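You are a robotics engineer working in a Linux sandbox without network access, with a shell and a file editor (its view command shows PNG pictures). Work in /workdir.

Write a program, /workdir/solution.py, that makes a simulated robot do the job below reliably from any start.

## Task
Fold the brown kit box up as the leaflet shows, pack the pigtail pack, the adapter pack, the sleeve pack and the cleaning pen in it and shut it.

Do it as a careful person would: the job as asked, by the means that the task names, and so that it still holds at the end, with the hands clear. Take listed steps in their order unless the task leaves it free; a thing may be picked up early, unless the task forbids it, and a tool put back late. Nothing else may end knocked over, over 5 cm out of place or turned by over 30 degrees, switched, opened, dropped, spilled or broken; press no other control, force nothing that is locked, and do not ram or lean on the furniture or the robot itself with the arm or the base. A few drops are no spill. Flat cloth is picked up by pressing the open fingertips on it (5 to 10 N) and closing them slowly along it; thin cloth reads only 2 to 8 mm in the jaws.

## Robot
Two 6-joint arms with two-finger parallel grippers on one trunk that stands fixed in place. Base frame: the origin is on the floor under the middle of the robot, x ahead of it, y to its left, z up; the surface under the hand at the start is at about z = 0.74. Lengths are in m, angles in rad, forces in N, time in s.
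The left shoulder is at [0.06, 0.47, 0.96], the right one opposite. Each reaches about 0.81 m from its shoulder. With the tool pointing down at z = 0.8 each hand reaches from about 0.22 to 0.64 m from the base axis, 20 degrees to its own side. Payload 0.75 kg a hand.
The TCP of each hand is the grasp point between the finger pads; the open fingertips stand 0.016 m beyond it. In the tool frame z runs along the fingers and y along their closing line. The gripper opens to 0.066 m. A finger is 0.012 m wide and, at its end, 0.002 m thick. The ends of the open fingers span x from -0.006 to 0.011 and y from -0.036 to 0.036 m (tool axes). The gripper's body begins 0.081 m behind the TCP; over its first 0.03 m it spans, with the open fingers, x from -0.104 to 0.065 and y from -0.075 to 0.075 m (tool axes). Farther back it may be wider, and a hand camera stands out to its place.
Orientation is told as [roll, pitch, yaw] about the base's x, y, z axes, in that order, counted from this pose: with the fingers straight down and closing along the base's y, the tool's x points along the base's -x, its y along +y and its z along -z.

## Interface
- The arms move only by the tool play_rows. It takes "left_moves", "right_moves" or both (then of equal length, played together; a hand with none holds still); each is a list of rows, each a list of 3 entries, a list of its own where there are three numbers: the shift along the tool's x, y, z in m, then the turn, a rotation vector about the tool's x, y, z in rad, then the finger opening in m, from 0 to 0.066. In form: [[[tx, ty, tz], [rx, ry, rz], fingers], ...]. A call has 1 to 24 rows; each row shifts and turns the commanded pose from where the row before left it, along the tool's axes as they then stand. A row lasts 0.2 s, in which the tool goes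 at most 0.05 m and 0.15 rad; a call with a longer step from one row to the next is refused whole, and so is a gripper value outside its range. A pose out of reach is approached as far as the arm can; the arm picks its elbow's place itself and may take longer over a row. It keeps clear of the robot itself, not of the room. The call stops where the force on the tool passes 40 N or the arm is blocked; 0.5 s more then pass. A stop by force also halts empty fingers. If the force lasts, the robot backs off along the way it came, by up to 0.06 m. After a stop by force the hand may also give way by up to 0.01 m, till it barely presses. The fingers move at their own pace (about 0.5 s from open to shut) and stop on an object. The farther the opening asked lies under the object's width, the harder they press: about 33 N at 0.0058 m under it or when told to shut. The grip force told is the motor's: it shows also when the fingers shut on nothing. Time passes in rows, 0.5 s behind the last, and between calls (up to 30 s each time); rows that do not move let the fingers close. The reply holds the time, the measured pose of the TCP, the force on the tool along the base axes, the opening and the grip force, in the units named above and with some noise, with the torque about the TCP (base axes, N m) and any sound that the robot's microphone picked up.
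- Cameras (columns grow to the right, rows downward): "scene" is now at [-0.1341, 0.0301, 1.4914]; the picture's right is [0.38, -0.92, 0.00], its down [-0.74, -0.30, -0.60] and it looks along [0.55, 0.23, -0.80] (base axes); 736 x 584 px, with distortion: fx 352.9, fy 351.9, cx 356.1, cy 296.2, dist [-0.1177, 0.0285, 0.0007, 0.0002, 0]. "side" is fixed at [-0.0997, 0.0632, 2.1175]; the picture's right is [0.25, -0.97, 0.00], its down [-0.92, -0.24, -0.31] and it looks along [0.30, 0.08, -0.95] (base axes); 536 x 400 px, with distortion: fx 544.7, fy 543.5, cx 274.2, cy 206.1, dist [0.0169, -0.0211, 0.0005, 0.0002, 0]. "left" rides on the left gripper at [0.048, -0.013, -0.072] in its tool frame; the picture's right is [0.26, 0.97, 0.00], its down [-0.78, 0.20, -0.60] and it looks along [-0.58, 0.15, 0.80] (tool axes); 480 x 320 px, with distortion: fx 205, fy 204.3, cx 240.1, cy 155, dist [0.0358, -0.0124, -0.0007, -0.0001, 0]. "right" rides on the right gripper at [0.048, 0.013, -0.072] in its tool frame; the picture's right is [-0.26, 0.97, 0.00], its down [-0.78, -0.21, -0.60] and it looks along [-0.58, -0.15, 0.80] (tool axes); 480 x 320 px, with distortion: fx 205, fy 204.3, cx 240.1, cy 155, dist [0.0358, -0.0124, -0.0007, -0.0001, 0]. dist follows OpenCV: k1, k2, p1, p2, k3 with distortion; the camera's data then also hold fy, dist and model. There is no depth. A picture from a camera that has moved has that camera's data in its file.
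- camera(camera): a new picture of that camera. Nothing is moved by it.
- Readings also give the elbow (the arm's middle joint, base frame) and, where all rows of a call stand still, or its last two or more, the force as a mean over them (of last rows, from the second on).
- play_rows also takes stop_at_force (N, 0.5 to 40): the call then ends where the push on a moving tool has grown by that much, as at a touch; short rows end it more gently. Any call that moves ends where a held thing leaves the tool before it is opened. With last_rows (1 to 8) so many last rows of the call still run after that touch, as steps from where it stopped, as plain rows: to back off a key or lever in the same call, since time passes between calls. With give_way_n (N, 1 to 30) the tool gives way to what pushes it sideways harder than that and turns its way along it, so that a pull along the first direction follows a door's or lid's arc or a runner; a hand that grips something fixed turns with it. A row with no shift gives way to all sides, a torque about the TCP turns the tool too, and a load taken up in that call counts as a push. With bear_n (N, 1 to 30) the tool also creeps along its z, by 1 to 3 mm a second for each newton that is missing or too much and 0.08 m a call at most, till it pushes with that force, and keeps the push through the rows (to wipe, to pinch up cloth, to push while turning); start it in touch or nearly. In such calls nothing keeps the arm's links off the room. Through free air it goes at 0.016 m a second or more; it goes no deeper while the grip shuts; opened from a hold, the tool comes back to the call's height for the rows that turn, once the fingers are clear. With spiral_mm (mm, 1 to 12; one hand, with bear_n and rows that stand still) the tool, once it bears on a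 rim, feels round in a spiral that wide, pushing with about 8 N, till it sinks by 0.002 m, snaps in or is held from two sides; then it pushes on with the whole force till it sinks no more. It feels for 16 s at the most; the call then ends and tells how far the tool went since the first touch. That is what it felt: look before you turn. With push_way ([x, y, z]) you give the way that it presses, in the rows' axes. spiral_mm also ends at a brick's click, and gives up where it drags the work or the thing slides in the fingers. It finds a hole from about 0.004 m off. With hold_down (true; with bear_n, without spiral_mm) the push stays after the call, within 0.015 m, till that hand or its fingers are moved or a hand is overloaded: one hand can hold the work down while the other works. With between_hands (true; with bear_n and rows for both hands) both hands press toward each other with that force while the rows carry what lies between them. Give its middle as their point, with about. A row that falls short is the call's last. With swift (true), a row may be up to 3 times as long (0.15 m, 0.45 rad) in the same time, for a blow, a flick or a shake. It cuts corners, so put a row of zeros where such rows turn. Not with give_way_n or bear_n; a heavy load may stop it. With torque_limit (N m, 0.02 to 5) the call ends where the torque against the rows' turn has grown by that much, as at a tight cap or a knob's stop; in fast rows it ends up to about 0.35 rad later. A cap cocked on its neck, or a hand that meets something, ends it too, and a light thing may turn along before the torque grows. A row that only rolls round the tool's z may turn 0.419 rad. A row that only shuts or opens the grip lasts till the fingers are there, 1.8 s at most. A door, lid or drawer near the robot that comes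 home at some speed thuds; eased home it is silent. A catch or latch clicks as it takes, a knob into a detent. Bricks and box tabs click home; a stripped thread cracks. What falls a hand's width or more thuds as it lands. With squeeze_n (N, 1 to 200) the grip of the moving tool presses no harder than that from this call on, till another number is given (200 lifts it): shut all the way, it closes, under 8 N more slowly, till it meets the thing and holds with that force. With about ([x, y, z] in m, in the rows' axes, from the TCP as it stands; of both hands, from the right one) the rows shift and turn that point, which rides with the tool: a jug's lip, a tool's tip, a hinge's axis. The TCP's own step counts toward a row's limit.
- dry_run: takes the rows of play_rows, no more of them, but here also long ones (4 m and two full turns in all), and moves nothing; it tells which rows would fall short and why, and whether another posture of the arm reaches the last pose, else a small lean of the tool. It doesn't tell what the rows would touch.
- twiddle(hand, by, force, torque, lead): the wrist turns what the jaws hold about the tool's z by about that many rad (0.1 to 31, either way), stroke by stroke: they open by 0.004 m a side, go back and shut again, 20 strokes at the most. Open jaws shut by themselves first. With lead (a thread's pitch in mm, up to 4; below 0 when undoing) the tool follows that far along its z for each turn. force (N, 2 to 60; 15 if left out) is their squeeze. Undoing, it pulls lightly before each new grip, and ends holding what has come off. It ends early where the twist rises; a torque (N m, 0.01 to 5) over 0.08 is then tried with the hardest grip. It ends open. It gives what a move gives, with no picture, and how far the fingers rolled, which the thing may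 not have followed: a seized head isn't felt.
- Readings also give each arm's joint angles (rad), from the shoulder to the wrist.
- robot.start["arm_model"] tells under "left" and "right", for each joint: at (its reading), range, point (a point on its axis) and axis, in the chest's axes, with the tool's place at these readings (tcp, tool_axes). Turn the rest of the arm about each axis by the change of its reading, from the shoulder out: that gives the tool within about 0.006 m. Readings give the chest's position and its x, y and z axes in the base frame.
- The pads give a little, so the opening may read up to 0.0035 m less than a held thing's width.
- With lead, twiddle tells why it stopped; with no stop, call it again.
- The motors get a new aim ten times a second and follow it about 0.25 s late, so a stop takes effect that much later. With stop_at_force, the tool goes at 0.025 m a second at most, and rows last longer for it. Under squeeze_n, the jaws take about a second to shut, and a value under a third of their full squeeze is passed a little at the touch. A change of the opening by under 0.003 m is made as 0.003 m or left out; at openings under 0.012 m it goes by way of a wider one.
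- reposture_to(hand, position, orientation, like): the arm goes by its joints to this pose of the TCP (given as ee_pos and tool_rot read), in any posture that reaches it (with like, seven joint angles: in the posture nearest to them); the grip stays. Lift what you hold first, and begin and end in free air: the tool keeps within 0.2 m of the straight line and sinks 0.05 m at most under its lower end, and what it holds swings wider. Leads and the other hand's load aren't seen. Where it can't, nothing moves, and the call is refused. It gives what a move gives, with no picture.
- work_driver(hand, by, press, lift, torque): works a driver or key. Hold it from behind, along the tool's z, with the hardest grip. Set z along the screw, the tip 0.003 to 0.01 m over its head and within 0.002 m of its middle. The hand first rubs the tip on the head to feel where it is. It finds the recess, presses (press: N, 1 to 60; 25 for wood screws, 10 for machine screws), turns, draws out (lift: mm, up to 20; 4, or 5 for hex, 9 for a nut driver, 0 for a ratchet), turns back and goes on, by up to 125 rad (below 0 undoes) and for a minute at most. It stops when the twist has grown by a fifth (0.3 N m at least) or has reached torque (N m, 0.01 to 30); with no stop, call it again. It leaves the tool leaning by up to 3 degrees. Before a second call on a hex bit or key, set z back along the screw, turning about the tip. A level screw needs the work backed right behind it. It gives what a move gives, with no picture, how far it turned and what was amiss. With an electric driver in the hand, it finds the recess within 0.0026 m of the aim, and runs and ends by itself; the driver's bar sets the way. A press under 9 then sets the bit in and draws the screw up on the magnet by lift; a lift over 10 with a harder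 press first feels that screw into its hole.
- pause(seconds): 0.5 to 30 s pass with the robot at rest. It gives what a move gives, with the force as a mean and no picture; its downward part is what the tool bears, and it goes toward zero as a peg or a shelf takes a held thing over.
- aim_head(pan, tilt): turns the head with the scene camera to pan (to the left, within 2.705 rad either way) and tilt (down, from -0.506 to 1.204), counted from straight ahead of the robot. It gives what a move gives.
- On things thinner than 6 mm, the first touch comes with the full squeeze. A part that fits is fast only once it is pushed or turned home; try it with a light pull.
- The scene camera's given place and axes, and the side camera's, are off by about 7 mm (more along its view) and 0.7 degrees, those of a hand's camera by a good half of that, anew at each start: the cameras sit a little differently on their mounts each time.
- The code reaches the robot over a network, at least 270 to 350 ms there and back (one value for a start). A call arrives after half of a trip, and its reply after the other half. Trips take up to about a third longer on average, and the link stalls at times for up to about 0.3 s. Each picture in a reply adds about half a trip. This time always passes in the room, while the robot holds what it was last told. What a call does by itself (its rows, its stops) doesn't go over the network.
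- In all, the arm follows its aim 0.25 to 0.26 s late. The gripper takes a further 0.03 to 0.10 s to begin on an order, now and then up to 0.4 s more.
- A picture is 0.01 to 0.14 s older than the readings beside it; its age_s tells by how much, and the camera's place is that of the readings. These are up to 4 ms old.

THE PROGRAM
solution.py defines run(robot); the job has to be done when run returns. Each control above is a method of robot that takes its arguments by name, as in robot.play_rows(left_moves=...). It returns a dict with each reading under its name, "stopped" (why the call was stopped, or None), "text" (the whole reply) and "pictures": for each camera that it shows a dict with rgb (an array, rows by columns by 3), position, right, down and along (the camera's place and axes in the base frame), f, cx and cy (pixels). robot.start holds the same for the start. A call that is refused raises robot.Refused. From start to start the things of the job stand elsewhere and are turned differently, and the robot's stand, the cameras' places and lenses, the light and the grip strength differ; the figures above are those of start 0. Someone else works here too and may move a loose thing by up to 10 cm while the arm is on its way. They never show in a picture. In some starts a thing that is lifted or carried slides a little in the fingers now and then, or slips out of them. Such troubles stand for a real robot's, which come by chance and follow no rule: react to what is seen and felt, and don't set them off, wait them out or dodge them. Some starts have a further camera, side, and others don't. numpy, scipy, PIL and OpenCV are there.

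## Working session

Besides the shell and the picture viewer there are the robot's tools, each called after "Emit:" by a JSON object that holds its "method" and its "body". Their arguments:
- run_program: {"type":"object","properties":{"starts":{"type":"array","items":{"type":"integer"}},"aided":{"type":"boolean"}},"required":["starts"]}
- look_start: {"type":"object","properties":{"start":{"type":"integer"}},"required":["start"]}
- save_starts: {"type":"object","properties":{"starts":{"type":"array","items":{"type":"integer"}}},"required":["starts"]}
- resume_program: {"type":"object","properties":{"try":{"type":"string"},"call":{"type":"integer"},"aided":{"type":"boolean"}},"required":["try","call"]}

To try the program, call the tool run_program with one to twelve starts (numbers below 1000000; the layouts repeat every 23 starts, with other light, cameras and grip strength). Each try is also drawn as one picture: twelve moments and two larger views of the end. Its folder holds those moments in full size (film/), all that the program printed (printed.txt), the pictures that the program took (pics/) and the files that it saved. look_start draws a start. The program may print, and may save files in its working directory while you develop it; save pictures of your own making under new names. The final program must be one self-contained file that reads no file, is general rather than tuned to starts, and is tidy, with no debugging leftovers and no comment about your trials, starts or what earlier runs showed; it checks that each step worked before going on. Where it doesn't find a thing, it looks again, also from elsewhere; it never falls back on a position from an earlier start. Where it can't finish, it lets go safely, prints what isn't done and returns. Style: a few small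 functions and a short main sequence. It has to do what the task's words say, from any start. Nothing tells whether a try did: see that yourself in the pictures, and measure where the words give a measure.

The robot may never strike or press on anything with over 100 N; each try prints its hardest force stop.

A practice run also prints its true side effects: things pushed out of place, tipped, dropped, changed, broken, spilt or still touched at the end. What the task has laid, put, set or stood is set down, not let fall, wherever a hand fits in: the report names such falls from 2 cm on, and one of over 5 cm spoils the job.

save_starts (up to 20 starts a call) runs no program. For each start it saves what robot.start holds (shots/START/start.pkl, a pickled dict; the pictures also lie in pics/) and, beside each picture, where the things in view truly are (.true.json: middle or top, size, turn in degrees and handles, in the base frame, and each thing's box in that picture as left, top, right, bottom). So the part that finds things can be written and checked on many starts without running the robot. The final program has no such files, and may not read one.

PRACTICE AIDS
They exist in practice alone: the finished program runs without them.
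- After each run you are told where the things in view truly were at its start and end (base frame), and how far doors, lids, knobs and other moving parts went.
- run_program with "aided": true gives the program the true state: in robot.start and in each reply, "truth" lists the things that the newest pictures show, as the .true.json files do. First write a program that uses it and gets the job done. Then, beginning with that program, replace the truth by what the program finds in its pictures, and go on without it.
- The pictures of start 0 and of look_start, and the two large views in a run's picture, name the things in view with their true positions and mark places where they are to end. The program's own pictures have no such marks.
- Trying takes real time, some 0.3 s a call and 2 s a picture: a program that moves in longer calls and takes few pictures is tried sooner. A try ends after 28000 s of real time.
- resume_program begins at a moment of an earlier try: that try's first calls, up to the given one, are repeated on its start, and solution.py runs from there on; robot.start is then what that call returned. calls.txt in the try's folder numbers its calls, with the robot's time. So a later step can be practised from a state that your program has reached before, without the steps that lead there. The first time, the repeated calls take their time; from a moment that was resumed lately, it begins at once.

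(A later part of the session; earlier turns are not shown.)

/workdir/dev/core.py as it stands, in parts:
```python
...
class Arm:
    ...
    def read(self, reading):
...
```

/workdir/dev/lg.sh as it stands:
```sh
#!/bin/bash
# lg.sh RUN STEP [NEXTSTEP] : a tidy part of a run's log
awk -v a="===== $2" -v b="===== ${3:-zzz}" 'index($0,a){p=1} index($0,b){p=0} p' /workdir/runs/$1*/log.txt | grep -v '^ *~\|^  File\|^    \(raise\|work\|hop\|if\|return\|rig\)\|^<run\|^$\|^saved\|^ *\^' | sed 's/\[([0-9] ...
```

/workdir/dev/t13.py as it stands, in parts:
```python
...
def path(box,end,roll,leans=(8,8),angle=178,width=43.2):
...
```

View /workdir/dev/a.png

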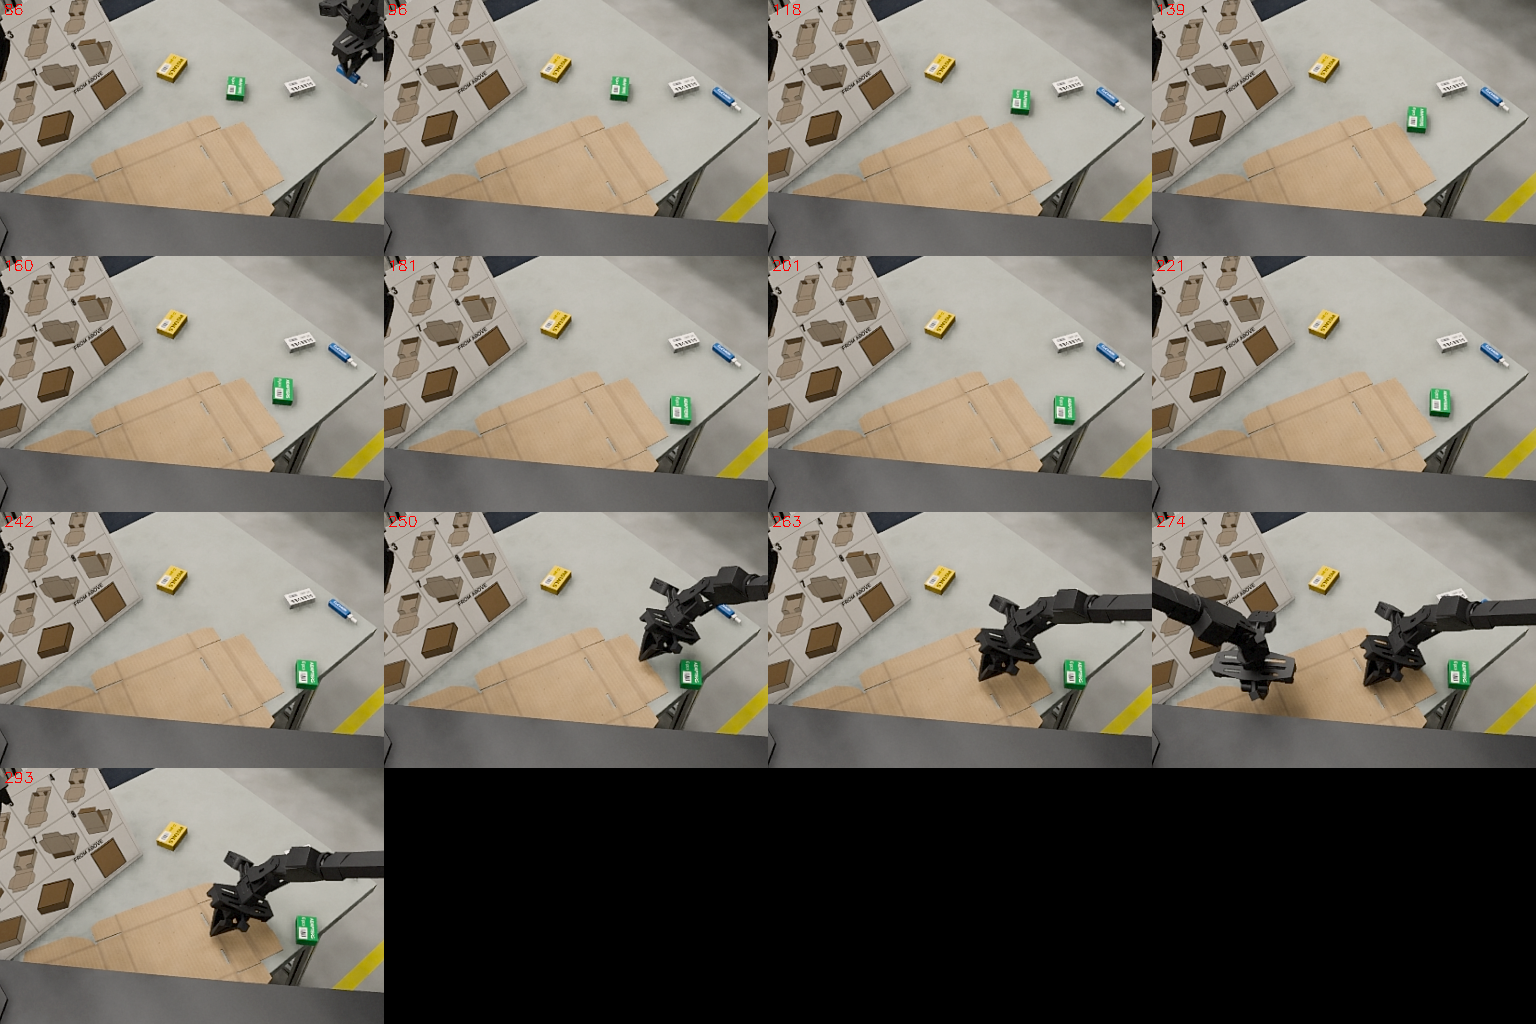

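```bash
cd /workdir; W=170 dev/lg.sh 129_start203 crease pack | grep -v "^station\|pressed \(left\|right\)\|   lag" | cut -c1-170 | head -50; python3 dev/t42.py 131_start223 700 1480 4 3
```

```text
===== crease
located [0.375 0.194] -0.5 {}  
located [0.375 0.194] -0.4 {}  
   STOP 589.9 stopped in row 12 (left hand): the force on the tool passed its limit at 40 N
 594 seated gf 10.6 shift -4.1  [54  0 -2] [-6  0  5] F [4 8 3] w60.4 
 598 lifted gf 0.1  [  5 -28  45] [-50 -32  53] F [14 -9  0] w55.8 
located [0.378 0.195] 0.3 {}  
located [0.378 0.195] 0.3 {}  
 626 seated gf 10.7 shift -8.0  [50 -3  0] [-10  -3   7] F [4 8 1] w60.5 
 630 lifted gf 0.9  [  8 -22  43] [-48 -25  50] F [15 -9 -1] w56.4 
 633 set  [67 -1 12] [11 -1 18] F [-2  2  3] w55.9 
located [0.378 0.196] 1.0 {'wall top': 12}  
 648 under gf 0.7  [25  2  5] [-9  3 49] F [ 8 -5  4] w56.3 
 652 root gf 0.9  [-14 -14  25] [-48 -14  70] F [15 -4  6] w56.4 
 659 creased  [  21 -126    4] F [-3  4 24] w0.0 
located [0.376 0.195] 0.4 {'wall top': 62}  
===== lock_front
located [0.376 0.195] 0.4 {}  
located [0.377 0.196] 0.9 {}  
located [0.376 0.195] 0.6 {'front wall': 6}  
located [0.376 0.195] 0.5 {}  
 692 seated gf 3.8 shift -10.0  [ 45 -10   3] [ -5 -11  32] F [10  1 -2] w57.8 
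 695 lifted gf 1.7  [ 18 -19  36] [-31 -20  64] F [15 -9 -1] w57.0 
 698 set  [93 -2 11] [45 -1 40] F [0 0 3] w56.1 
located [0.379 0.194] 1.3 {'front wall': 16}  
 710 raised  [-22 -91  43] [-22 -72  72] F [ -6 -13   2] w34.8 
 712 pinned gf 6.5  [-21 -89  47] [-21 -81  60] F [ 3  4 12] w16.0 
 726 side  [-21 -90  46] [-21 -82  60] F [ 0  0 13] w15.8 
 736 side  [-18 -92  45] [-18 -84  58] F [ 1  2 12] w15.0 
   STOP 744.4 stopped in row 4 (right hand): the held thing left the tool; the commanded pose is now the measured one
 749 64  [19 -1 38] [-22  -1  21] F [-9 -5  7] w43.9 
   squeezed -2 0.0156 21.9
 756 eased gf 22.2  [ 43 -98  34] [ 43 -83  29] F [-1  2 -2] w15.5 
 759 pressed  [-28 -87  40] [-28 -77  55] F [ 5  8 18] w17.9 
   squeezed -2 0.0151 13.8
 767 eased gf 6.2  [ 43 -98  40] [ 44 -83  34] F [-1 -1 -4] w16.2 
   STOP 768.3 stopped in row 1 (left hand): the held thing left the tool; the commanded pose is now the measured one
 774 pressed  [-17 -86  53] [-17 -82  60] F [-2 -4 30] w7.7 
   squeezed -2 0.0134 11.1
 781 eased gf 7.2  [ 42 -98  42] [ 43 -83  36] F [-1 -1  0] w15.3 
 785 pressed  [-27 -88  38] [-27 -77  54] F [ 2  6 23] w19.0 
 804 rolled  [-124  155  325] [-106  185  325] F [ 2 -1 -1] w34.7 
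located [0.379 0.194] -0.5 {'front wall': 91}  
16
```

View /workdir/dev/a.png

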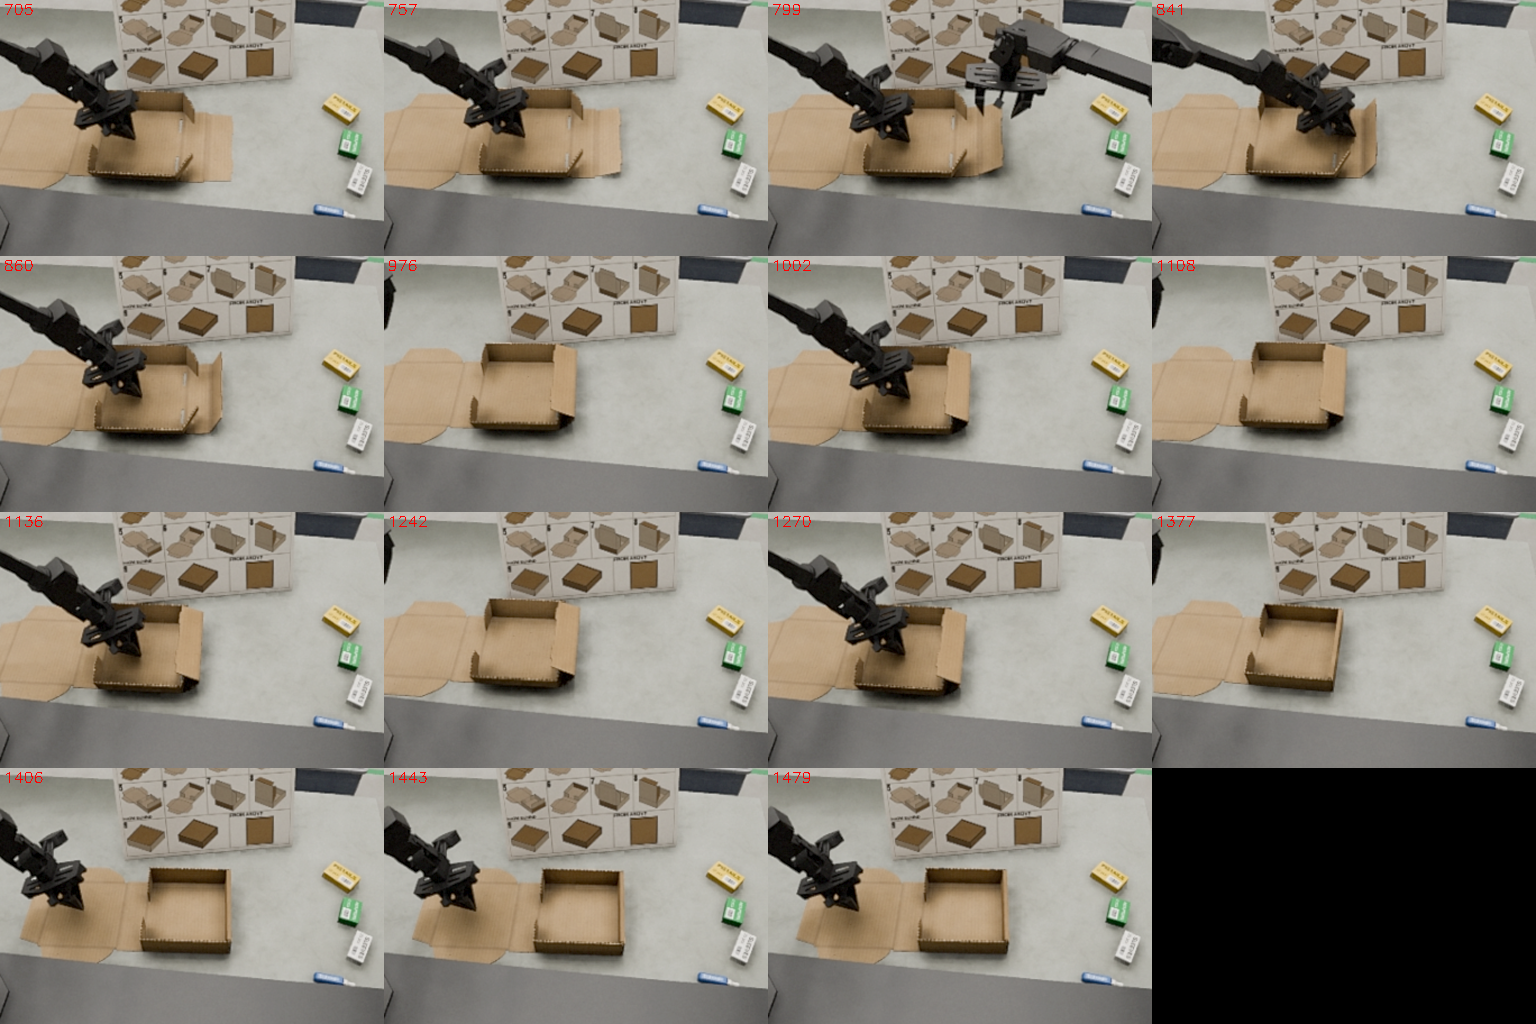

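```bash
cd /workdir; cat dev/h.py; ls dev/e*.py | tail -3; cat $(ls -t dev/e[0-9]*.py | head -1); awk '$2>740 && $2<810' runs/129_start203/calls.txt | tr '\n' ';'; grep -h "" runs/129_start203/log.txt | grep -n "front wall\|=====" | sed -n 1,40p | cut -c1-120
```

```text
def run(robot):
    import traceback
    rig=load_rig(robot,BLOB)
    try: trial(rig,*rig.arms)
    except (Failed, robot.Refused) as e: debug('FAILED',e, traceback.format_exc()[-500:]); print('FAILED',e)
dev/e9.py
dev/ed.py
dev/edges.py
def trial(rig,L,R):
    def pen(tag):
        r=rig.robot.camera(camera='right'); rig.robot.camera(camera='scene')
        debug(tag,[(t['name'][:3],np.round(t['centre'],3),t['yaw'],t['tilt']) for t in r.get('truth') or [] if 'pen' in t['name']],fingertips(R.pose),R.width)
    pen('down')
    set_grip(rig,R,26); pen('open')
    rig.go(R,backed(R.goal,0.025),step=0.02); pen('backed')
    rig.go(R,raised(R.goal,90),step=0.02); pen('up')
353 741.1 s play_rows;354 742.2 s play_rows;355 744.4 s play_rows;356 745.9 s play_rows;357 749.2 s play_rows;358 751.4 s play_rows;359 753.6 s play_rows;360 754.8 s play_rows;361 756.3 s play_rows;362 759.2 s play_rows;363 762.2 s play_rows;364 763.9 s play_rows;365 765.0 s play_rows;366 766.6 s play_rows;367 768.3 s play_rows;368 769.7 s play_rows;369 773.5 s play_rows;370 776.8 s play_rows;371 778.4 s play_rows;372 779.5 s play_rows;373 781.3 s play_rows;374 785.1 s play_rows;375 786.4 s play_rows;376 788.1 s play_rows;377 789.8 s play_rows;378 793.2 s play_rows;379 795.8 s play_rows;380 798.0 s play_rows;381 799.7 s play_rows;382 803.8 s play_rows;383 804.2 s camera;384 805.6 s camera;385 807.3 s play_rows;386 809.8 s play_rows;1:===== survey
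13:===== clear_table
28:===== place
48:===== far_side
83:===== near_side
139:===== fold_ears
204:===== crease
232:===== lock_front
242:located [0.376 0.195] 0.6 {'front wall': 6} [(260, 2776), (264, 2775), (178, 2447)] 
247:located [0.379 0.194] 1.3 {'front wall': 16} [(257, 2734), (255, 2735), (170, 2487)] 
265:located [0.379 0.194] -0.5 {'front wall': 91} [(351, 2697), (245, 2568)] 
266:===== pack
563:===== fold_flap
636:===== far_wing
670:===== near_wing
736:===== lift_lid
792:===== shut
```

```bash
cd /workdir; cat > dev/t44.py <<'E'
import glob,re,os
for d in sorted(glob.glob('/workdir/runs/12[679]_*')):
    L=open(d+'/log.txt').read()
    if '===== lock_front' not in L: continue
    L=L.split('===== lock_front')[1].split('===== pack')[0].split('\n'); out=[]
    for l in L:
        m=re.match(r' *\d+ (64|eased|pressed|pinned).*?\[(.*?)\] \[(.*?)\] F \[(.*?)\] w([\d.]+)(.*)',l)
        if m:
            a,b,F=(list(map(int,m.group(k).split())) for k in (2,3,4))
            if m.group(1)=='eased': out.append('E z%d,%d w%s'%(a[2],b[2],m.group(5)))
            if m.group(1)=='pressed': out.append('P x%d y%d z%d F%d w%s'%(a[0],a[1],a[2],F[2],m.group(5)))
        if 'click' in l: out.append('CLICK')
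        if 'STOP' in l: out.append('stop'+('L' if 'left hand' in l else 'R'))
        if 'FAILED' in l: out.append('FAILED')
    print(os.path.basename(d)[9:],' | '.join(out)[:230])
E
python3 dev/t44.py
```

```text
186 E z29,23 w16.6 | P x-27 y-87 z43 F20 w16.6 | E z24,17 w17.8 | P x-30 y-87 z41 F22 w17.0 | CLICK
187 E z24,17 w18.6 | P x-28 y-87 z43 F18 w16.0 | CLICK
189 stopR | FAILED | E z28,21 w18.0 | P x-25 y-88 z39 F19 w18.0 | E z21,14 w19.4 | P x-26 y-88 z38 F20 w18.5 | E z16,9 w20.2 | P x-24 y-89 z38 F22 w18.5 | CLICK
190 E z24,17 w18.7 | P x-17 y-87 z53 F25 w9.0 | E z18,11 w19.2 | P x-25 y-90 z38 F19 w18.0 | CLICK
191 E z23,16 w19.4 | P x-28 y-86 z42 F21 w17.6 | CLICK
192 E z24,17 w18.7 | P x-27 y-88 z42 F22 w15.6 | CLICK
193 E z30,24 w17.0 | P x-25 y-86 z43 F20 w16.3 | E z31,23 w18.1 | P x-29 y-85 z39 F22 w17.8 | CLICK
194 E z28,21 w17.7 | P x-28 y-87 z40 F16 w17.3 | E z24,17 w17.7 | P x-29 y-87 z39 F19 w18.0 | E z21,16 w17.7 | stopL | P x-29 y-87 z39 F22 w18.4
195 E z29,23 w16.5 | P x-25 y-87 z42 F18 w16.7 | E z25,18 w18.3 | P x-28 y-87 z41 F20 w17.2 | CLICK
196 E z25,18 w18.3 | P x-28 y-88 z41 F19 w17.3 | CLICK
197 E z22,14 w19.4 | P x-30 y-86 z39 F18 w17.2 | CLICK
200 E z26,20 w17.5 | P x-29 y-86 z38 F20 w18.0 | E z23,16 w18.0 | P x-30 y-85 z36 F24 w19.5
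205 E z28,22 w17.6 | P x-26 y-89 z40 F18 w16.4 | CLICK
219 E z26,19 w18.4 | P x-29 y-87 z43 F16 w16.0 | E z21,14 w19.0 | P x-31 y-87 z41 F22 w17.0 | CLICK
303 E z36,30 w15.5 | P x-17 y-90 z35 F26 w19.6 | E z37,32 w14.4 | P x-17 y-90 z35 F33 w19.6 | E z39,33 w14.1 | P x-17 y-89 z35 F33 w20.0 | FAILED | E z26,19 w18.5 | P x-17 y-89 z35 F24 w19.2 | E z17,10 w20.0 | P x-18 y-88 z34 F30 w20.
349 E z26,19 w18.5 | P x-19 y-88 z35 F26 w18.8 | CLICK
372 E z26,19 w18.4 | P x-19 y-88 z36 F26 w18.6 | CLICK
198 E z26,20 w17.0 | P x-16 y-87 z54 F25 w9.6 | E z20,13 w18.6 | P x-29 y-87 z39 F20 w17.6 | CLICK
199 E z28,22 w16.7 | P x-27 y-89 z40 F19 w16.5 | E z24,17 w18.6 | P x-27 y-89 z39 F19 w17.3 | CLICK
201 E z26,19 w17.8 | P x-28 y-86 z43 F19 w16.1 | CLICK
202 E z28,21 w18.2 | P x-29 y-87 z41 F18 w17.5 | E z23,16 w19.0 | P x-31 y-85 z41 F22 w18.0 | CLICK
203 stopR | E z34,29 w15.5 | P x-28 y-87 z40 F18 w17.9 | E z40,34 w16.2 | stopL | P x-17 y-86 z53 F30 w7.7 | E z42,36 w15.3 | P x-27 y-88 z38 F23 w19.0
204 E z27,21 w16.7 | P x-27 y-88 z41 F19 w16.5 | E z26,20 w16.9 | P x-29 y-88 z39 F20 w17.1 | CLICK
206 E z28,22 w16.6 | P x-26 y-86 z41 F20 w16.6 | E z24,17 w18.4 | P x-28 y-86 z40 F22 w17.5 | CLICK
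207 E z29,23 w17.1 | P x-28 y-86 z40 F19 w18.0 | CLICK
208 E z22,15 w18.9 | P x-27 y-86 z40 F18 w17.5 | CLICK
395 stopR | FAILED | E z26,20 w18.0 | P x-17 y-88 z35 F24 w19.2 | CLICK
418 E z27,20 w18.2 | P x-17 y-89 z36 F27 w19.4 | CLICK
441 E z74,69 w10.5 | P x-27 y-89 z16 F3 w12.4 | E z59,54 w10.5 | P x-31 y-89 z10 F2 w11.8 | E z46,42 w10.2 | P x-32 y-90 z9 F2 w11.8 | FAILED | E z76,72 w10.5 | P x-18 y-80 z48 F31 w15.8 | stopR | FAILED | FAILED | FAILED
```

```bash
cd /workdir; grep -h "squeezed" runs/1[12]*/log.txt | awk '{printf "%s %.3f\n",$2,$3}' | sort | uniq -c | tr '\n' ';'; echo; grep -n "def fingertips" -A3 src/*.py; sed -n 1,200p dev/fake.py | cut -c1-220; grep -h "blocking\|spots" runs/129_start{395,418,441}/log.txt | cut -c1-260
```

```text
      2 -2 0.010;      2 -2 0.011;      1 -2 0.013;      3 -2 0.014;      7 -2 0.015;     27 -2 0.016;     81 -2 0.017;     40 -2 0.018;      7 -2 0.019;      2 -2 0.020;      1 -2 0.022;      1 -2 0.023;      2 -2 0.027;      2 4 0.015;      1 4 0.016;      1 4 0.017;      1 4 0.018;
src/10_geom.py:100:def fingertips(pose):
src/10_geom.py-101-    return place(pose, Z * TIP)
src/10_geom.py-102-
src/10_geom.py-103-
#!/usr/bin/env python3
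"""fake.py layouts...: plan the whole job without a robot; tells the closest approach to joint limits, the other hand, the platform and the leaflet"""
import sys,os,json,time,numpy as np
sys.path.insert(0,'/workdir/dev'); import u
os.makedirs('/tmp/fake',exist_ok=True); os.chdir('/tmp/fake')
G={'__name__':'s'}; exec(compile(open('/workdir/solution.py').read(),'solution.py','exec'),G)
V='-v' in sys.argv; rows=[0]; seen={}
def balls(arm,q,g):
    pose,axes,pts=arm.chain(q+arm.offset); h=g*500; s=1 if arm.name=='right' else -1
    B=[(0,k*(h+y),z,r) for k in(-1,1) for y,z,r in((2,14,3),(6,-2,7),(10,-18,11),(15,-36,16),(18,-58,20))]
    B+=[(x,y,-97,17) for y in(-60,-30,0,30,60) for x in(-12,12)]+[(-83,y,z,20) for y in(-5,5) for z in(-98,-108)]+[(-50,0,-110,15),(53,13*s,-78,14),(35,13*s,-95,10)]+[(0,0,z,34) for z in(-130,-165,-200)]
    B=np.array(B)/1000; P=G['place'](pose,B[:,:3]); w=G['place'](pose,(0,0,-.2))
    F=np.array([w+(pts[2]-w)*t for t in np.linspace(0,1,8)])
    return np.vstack([P,F]),np.r_[B[:,3],[.035]*8]
def where():
    f=sys._getframe(2); o=[]
    while f.f_code.co_name not in('run','<module>'): o.append(f.f_code.co_name+(':%d'%f.f_lineno if V else '')); f=f.f_back
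    return '<'.join(n for n in o if n.split(':')[0] not in('go','work'))
def move(self,paths,step=0.035,wait=0,**o):
    plans={a:a.plan(m,step) for a,m in paths.items()}; n=max(map(len,plans.values())); worst=gap=plat=leaf=sing=9
    for k in range(n):
        for arm,plan in plans.items():
            arm.sq=o.get("squeeze_n",getattr(arm,"sq",200)); q,p,g=plan[min(k,len(plan)-1)]
            arm.row(q,p,g); c=arm.solve(arm.command,q)
            worst=min(worst,-1 if c is None else (np.ptp(arm.limits,axis=1)/2-np.abs(c-arm.limits.mean(1))).min())
            sing=min(sing,9 if c is None else abs(c[4]))
            arm.q=arm.aim; arm.grip_force=5; arm.width=.056 if arm.grip==0 and getattr(arm,"sq",200)<10 else arm.grip
        if k%2 and k<n-1: continue
        (A,ra),(B,rb)=S=[balls(a,a.aim,a.width) for a in self.arms]
        gap=min(gap,(np.linalg.norm(A[:,None]-B,axis=2)-ra[:,None]-rb).min())
        for P,r in S:
            plat=min(plat,(np.hypot(np.maximum(P[:,0]-.16,0),np.maximum(P[:,2]-.83,0))-r).min())
            if self.leaflet is not None: leaf=min(leaf,(np.maximum(G['off_leaflet'](self,P)*.866,P[:,2]-1.0)-r).min())
    for tag,v,lim in(('LIMIT',worst,.005),('GAP',gap,float(os.environ.get('GAP',.008))),('PLATFORM',plat,.003),('LEAFLET',leaf,.003),('WRIST',sing,.3)):
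        if v<lim: k=(tag,'+'.join(a.name[0] for a in plans),where()); seen[k]=min(seen.get(k,9),round(v,3))
    rows[0]+=n+wait+4; self.reply=dict(stopped=None,time_s=0,text=''); self.heard='click'
    return True
G['Rig'].move=move; G['Arm'].grip_force=5
for n in ('save_rig','snap','things','check'): G[n]=lambda *a,**k:None
G['locate']=lambda rig,*g,**k:(g and rig.folds.update(g[-1] if 'wall top' in g[0] else g[0])) or 0
G['holds']=G['require']=G['ear_is_in']=lambda *a:True
G['Rig'].look=lambda *a:None
G['debug']=lambda *a:print(*a) if a[0] in('FAILED',) or V or a[0]=='station' and a[-1]<.004 else None
lay=json.load(open('/workdir/dev/lay.json')); leaf=json.load(open('/workdir/dev/leaf.json'))
G['sight_items']=lambda rig,names,arm=None:{n:(1,p.copy()) for n,p in world.items() if n not in rig.packed}
carry,press=G['carry'],G['press']
def carry2(rig,name,targets):
    way=G['plan_carry'](rig,name,targets); ok=carry(rig,name,targets)
    if way is None: return ok
    p=way[3]@np.linalg.inv(way[2]); world[name]=np.r_[p[:2,3],G['yaw_of'](p)]; told.append(name[:3]+way[0].name[0].upper()); return ok
G['carry']=carry2
draw=G['draw_nearer']
def draw2(rig,name):
    G['snap']=lambda rig,tag,arm,*a:tag=='drawn' and world[name].__setitem__(slice(0,2),G['place'](arm.goal,(0,0,.017))[:2]); draw(rig,name); G['snap']=lambda *a:None; told.append('draw-'+name[:3])
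G['draw_nearer']=draw2
for s in [a for a in sys.argv[1:] if a.isdigit()]:
    class Robot:
        start=u.start(int(s)); Refused=KeyError
        def __getattr__(s,n): return lambda **k:{}
    rig=G['Rig'](Robot()); L=lay[s]; b=L['brown kit box']; rig.box=G['on_table'](b[0],b[1],np.radians(b[2])); rig.leaflet=G['on_table'](*leaf[s]); rig.edges=np.array(json.load(open('/workdir/dev/edge.json'))[s])
    world={n:np.array([p[0],p[1],np.radians(p[2])]) for n,p in L.items() if 'box' not in n}; rows[0]=0; seen={}; told=[]; t=time.time()
    G['park'](rig); seen={}
    try:
        for name,step in list(G['STEPS'].items())[1:]: step(rig)
    except G['Failed'] as e:
        print('FAILED',name,e,rig.box[:2,3],np.degrees(G['yaw_of'](rig.box)))
        if V: import traceback; traceback.print_exc(file=sys.stdout)
    print('layout',s,'about %d s'%(rows[0]*.2),*told,'(%.0f s)'%(time.time()-t))
    for k,v in seen.items(): print('   ',v,*k)
   spots cleaning pen [(array([ 0.59 , -0.21 ,  0.785]), np.float64(-0.003)), (array([ 0.545, -0.255,  0.785]), np.float64(-0.004))]
   spots adapter pack [(array([0.62 , 0.24 , 0.785]), np.float64(0.002)), (array([ 0.56 , -0.24 ,  0.785]), np.float64(-0.014))]
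   spots sleeve pack [(array([ 0.605, -0.18 ,  0.785]), np.float64(0.003)), (array([ 0.59 , -0.15 ,  0.785]), np.float64(0.001))]
blocking [(np.float64(-0.105), 'cleaning pen'), (np.float64(-0.075), 'adapter pack'), (np.float64(-0.015), 'sleeve pack')] [('cleaning pen', array([ 0.59, -0.21])), ('adapter pack', array([0.62, 0.24])), ('sleeve pack', array([ 0.605, -0.18 ]))]
   spots adapter pack [(array([0.62 , 0.24 , 0.785]), np.float64(0.002)), (array([0.62 , 0.24 , 2.356]), np.float64(-0.004))]
   spots sleeve pack [(array([ 0.59 , -0.165,  2.356]), np.float64(-0.001)), (array([ 0.59 , -0.165,  0.   ]), np.float64(-0.004))]
blocking [(np.float64(-0.076), 'adapter pack'), (np.float64(-0.015), 'sleeve pack')] [('adapter pack', array([0.62, 0.24])), ('sleeve pack', array([ 0.59 , -0.165]))]
   spots adapter pack [(array([0.62 , 0.24 , 0.785]), np.float64(0.002)), (array([0.62 , 0.24 , 2.356]), np.float64(-0.004))]
   spots sleeve pack [(array([ 0.59 , -0.165,  2.356]), np.float64(-0.001)), (array([ 0.59 , -0.165,  0.   ]), np.float64(-0.004))]
blocking [(np.float64(-0.089), 'adapter pack'), (np.float64(-0.015), 'sleeve pack')] [('adapter pack', array([0.62, 0.24])), ('sleeve pack', array([ 0.59 , -0.165]))]
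   spots adapter pack [(array([0.62 , 0.24 , 0.785]), np.float64(0.002)), (array([0.62 , 0.24 , 2.356]), np.float64(-0.004))]
   spots sleeve pack [(array([ 0.59 , -0.165,  2.356]), np.float64(-0.001)), (array([ 0.59 , -0.165,  0.   ]), np.float64(-0.004))]
blocking [(np.float64(-0.12), 'adapter pack'), (np.float64(-0.015), 'sleeve pack')] [('adapter pack', array([0.62, 0.24])), ('sleeve pack', array([ 0.59 , -0.165]))]
   spots adapter pack [(array([0.62 , 0.24 , 0.785]), np.float64(0.002)), (array([0.62 , 0.24 , 2.356]), np.float64(-0.004))]
   spots sleeve pack [(array([ 0.59 , -0.165,  2.356]), np.float64(-0.001)), (array([ 0.59 , -0.165,  0.   ]), np.float64(-0.004))]
blocking [(np.float64(-0.105), 'adapter pack'), (np.float64(-0.015), 'sleeve pack')] [('adapter pack', array([0.62, 0.24])), ('sleeve pack', array([ 0.59 , -0.165]))]
   spots adapter pack [(array([0.62 , 0.24 , 0.785]), np.float64(0.001)), (array([0.62 , 0.24 , 2.356]), np.float64(-0.004))]
   spots sleeve pack [(array([ 0.59 , -0.165,  2.356]), np.float64(-0.001)), (array([ 0.59 , -0.165,  0.   ]), np.float64(-0.004))]
blocking [(np.float64(-0.093), 'adapter pack'), (np.float64(-0.015), 'sleeve pack')] [('adapter pack', array([0.62, 0.24])), ('sleeve pack', array([ 0.59 , -0.165]))]
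   spots adapter pack [(array([0.62 , 0.24 , 0.785]), np.float64(0.001)), (array([0.62 , 0.24 , 2.356]), np.float64(-0.004))]
   spots sleeve pack [(array([ 0.59 , -0.165,  2.356]), np.float64(-0.001)), (array([ 0.59 , -0.165,  0.   ]), np.float64(-0.004))]
blocking [(np.float64(-0.103), 'adapter pack'), (np.float64(-0.015), 'sleeve pack')] [('adapter pack', array([0.62, 0.24])), ('sleeve pack', array([ 0.59 , -0.165]))]
   spots adapter pack [(array([0.62 , 0.24 , 0.785]), np.float64(0.002)), (array([0.62 , 0.24 , 2.356]), np.float64(-0.004))]
   spots sleeve pack [(array([ 0.59 , -0.165,  2.356]), np.float64(-0.001)), (array([ 0.59 , -0.165,  0.   ]), np.float64(-0.004))]
blocking [(np.float64(-0.078), 'adapter pack'), (np.float64(-0.015), 'sleeve pack')] [('adapter pack', array([0.62, 0.24])), ('sleeve pack', array([ 0.59 , -0.165]))]
   spots cleaning pen [(array([ 0.545, -0.255,  0.785]), np.float64(-0.0)), (array([ 0.53 , -0.255,  0.785]), np.float64(-0.001))]
   spots adapter pack [(array([ 0.515, -0.27 ,  0.785]), np.float64(-0.003)), (array([ 0.545, -0.24 ,  0.785]), np.float64(-0.005))]
   spots sleeve pack [(array([ 0.56 , -0.225,  0.785]), np.float64(0.002)), (array([ 0.59 , -0.15 ,  1.571]), np.float64(0.001))]
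blocking [(np.float64(-0.101), 'cleaning pen'), (np.float64(-0.064), 'adapter pack'), (np.float64(-0.004), 'sleeve pack')] [('cleaning pen', array([ 0.545, -0.255])), ('adapter pack', array([ 0.515, -0.27 ])), ('sleeve pack', array([ 0.56 , -0.225]))]
   spots adapter pack [(array([0.62 , 0.24 , 0.785]), np.float64(-0.001)), (array([ 0.53 , -0.24 ,  2.356]), np.float64(-0.016))]
   spots sleeve pack [(array([ 0.59 , -0.15 ,  2.356]), np.float64(0.001)), (array([ 0.59 , -0.165,  2.356]), np.float64(-0.003))]
blocking [(np.float64(-0.064), 'adapter pack'), (np.float64(-0.004), 'sleeve pack')] [('adapter pack', array([0.62, 0.24])), ('sleeve pack', array([ 0.59, -0.15]))]
   spots adapter pack [(array([0.62 , 0.24 , 0.785]), np.float64(-0.001)), (array([ 0.53 , -0.24 ,  2.356]), np.float64(-0.016))]
   spots sleeve pack [(array([ 0.59 , -0.15 ,  2.356]), np.float64(0.001)), (array([ 0.59 , -0.165,  2.356]), np.float64(-0.003))]
blocking [(np.float64(-0.008), 'adapter pack'), (np.float64(-0.004), 'sleeve pack')] [('adapter pack', array([0.62, 0.24])), ('sleeve pack', array([ 0.59, -0.15]))]
   spots sleeve pack [(array([ 0.59 , -0.15 ,  2.356]), np.float64(0.001)), (array([ 0.59 , -0.165,  2.356]), np.float64(-0.003))]
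blocking [(np.float64(-0.005), 'sleeve pack')] [('sleeve pack', array([ 0.59, -0.15]))]
blocking [] []
   spots cleaning pen [(array([ 0.59 , -0.21 ,  0.785]), np.float64(-0.002)), (array([ 0.545, -0.255,  0.785]), np.float64(-0.004))]
   spots adapter pack [(array([ 0.56 , -0.24 ,  0.785]), np.float64(-0.012)), (array([ 0.545, -0.255,  0.785]), np.float64(-0.013))]
   spots sleeve pack [(array([ 0.605, -0.18 ,  0.785]), np.float64(0.003)), (array([ 0.59 , -0.15 ,  0.785]), np.float64(0.001))]
blocking [(np.float64(-0.101), 'cleaning pen'), (np.float64(-0.072), 'adapter pack'), (np.float64(-0.016), 'sleeve pack')] [('cleaning pen', array([ 0.59, -0.21])), ('adapter pack', array([0.62, 0.24])), ('sleeve pack', array([ 0.605, -0.18 ]))]
   spots cleaning pen [(array([ 0.59 , -0.21 ,  0.785]), np.float64(-0.002)), (array([ 0.545, -0.255,  0.785]), np.float64(-0.004))]
   spots adapter pack [(array([ 0.56 , -0.24 ,  0.785]), np.float64(-0.012)), (array([ 0.545, -0.255,  0.785]), np.float64(-0.013))]
   spots sleeve pack [(array([ 0.605, -0.18 ,  0.785]), np.float64(0.003)), (array([ 0.59 , -0.15 ,  0.785]), np.float64(0.001))]
blocking [(np.float64(-0.087), 'cleaning pen'), (np.float64(-0.072), 'adapter pack'), (np.float64(-0.016), 'sleeve pack')] [('cleaning pen', array([ 0.59, -0.21])), ('adapter pack', array([0.62, 0.24])), ('sleeve pack', array([ 0.605, -0.18 ]))]
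   spots adapter pack [(array([0.62 , 0.24 , 0.785]), np.float64(-0.001)), (array([0.62 , 0.24 , 2.356]), np.float64(-0.004))]
   spots sleeve pack [(array([ 0.59 , -0.165,  2.356]), np.float64(-0.001)), (array([ 0.59 , -0.165,  0.   ]), np.float64(-0.004))]
blocking [(np.float64(-0.072), 'adapter pack'), (np.float64(-0.016), 'sleeve pack')] [('adapter pack', array([0.62, 0.24])), ('sleeve pack', array([ 0.59 , -0.165]))]
   spots sleeve pack [(array([ 0.59 , -0.165,  2.356]), np.float64(-0.001)), (array([ 0.59 , -0.165,  0.   ]), np.float64(-0.004))]
   spots adapter pack [(array([0.62 , 0.24 , 0.785]), np.float64(-0.002)), (array([0.62 , 0.24 , 2.356]), np.float64(-0.004))]
blocking [(np.float64(-0.016), 'sleeve pack'), (np.float64(-0.008), 'adapter pack')] [('sleeve pack', array([ 0.59 , -0.165])), ('adapter pack', array([0.62, 0.24]))]
   spots adapter pack [(array([ 0.605, -0.18 ,  0.785]), np.float64(-0.012)), (array([0.62 , 0.24 , 0.785]), np.float64(-0.002))]
   spots sleeve pack [(array([ 0.59 , -0.165,  2.356]), np.float64(-0.001)), (array([ 0.59 , -0.165,  0.   ]), np.float64(-0.004))]
blocking [(np.float64(-0.008), 'adapter pack'), (np.float64(-0.007), 'sleeve pack')] [('adapter pack', array([0.62, 0.24])), ('sleeve pack', array([ 0.59 , -0.165]))]
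   spots adapter pack [(array([0.62 , 0.24 , 0.785]), np.float64(-0.002)), (array([ 0.605, -0.18 ,  0.785]), np.float64(-0.012))]
   spots sleeve pack [(array([ 0.59 , -0.165,  2.356]), np.float64(-0.001)), (array([ 0.59 , -0.165,  0.   ]), np.float64(-0.004))]
blocking [(np.float64(-0.069), 'adapter pack'), (np.float64(-0.007), 'sleeve pack')] [('adapter pack', array([0.62, 0.24])), ('sleeve pack', array([ 0.59 , -0.165]))]
   spots adapter pack [(array([ 0.605, -0.18 ,  0.785]), np.float64(-0.012)), (array([0.62 , 0.24 , 0.785]), np.float64(-0.002))]
   spots sleeve pack [(array([ 0.59 , -0.165,  2.356]), np.float64(-0.001)), (array([ 0.59 , -0.165,  0.   ]), np.float64(-0.004))]
blocking [(np.float64(-0.113), 'adapter pack'), (np.float64(-0.007), 'sleeve pack')] [('adapter pack', array([ 0.605, -0.18 ])), ('sleeve pack', array([ 0.59 , -0.165]))]
   spots sleeve pack [(array([ 0.575, -0.135,  0.785]), np.float64(-0.012)), (array([ 0.575, -0.15 ,  0.785]), np.float64(-0.014))]
blocking [(np.float64(-0.007), 'sleeve pack')] []
```

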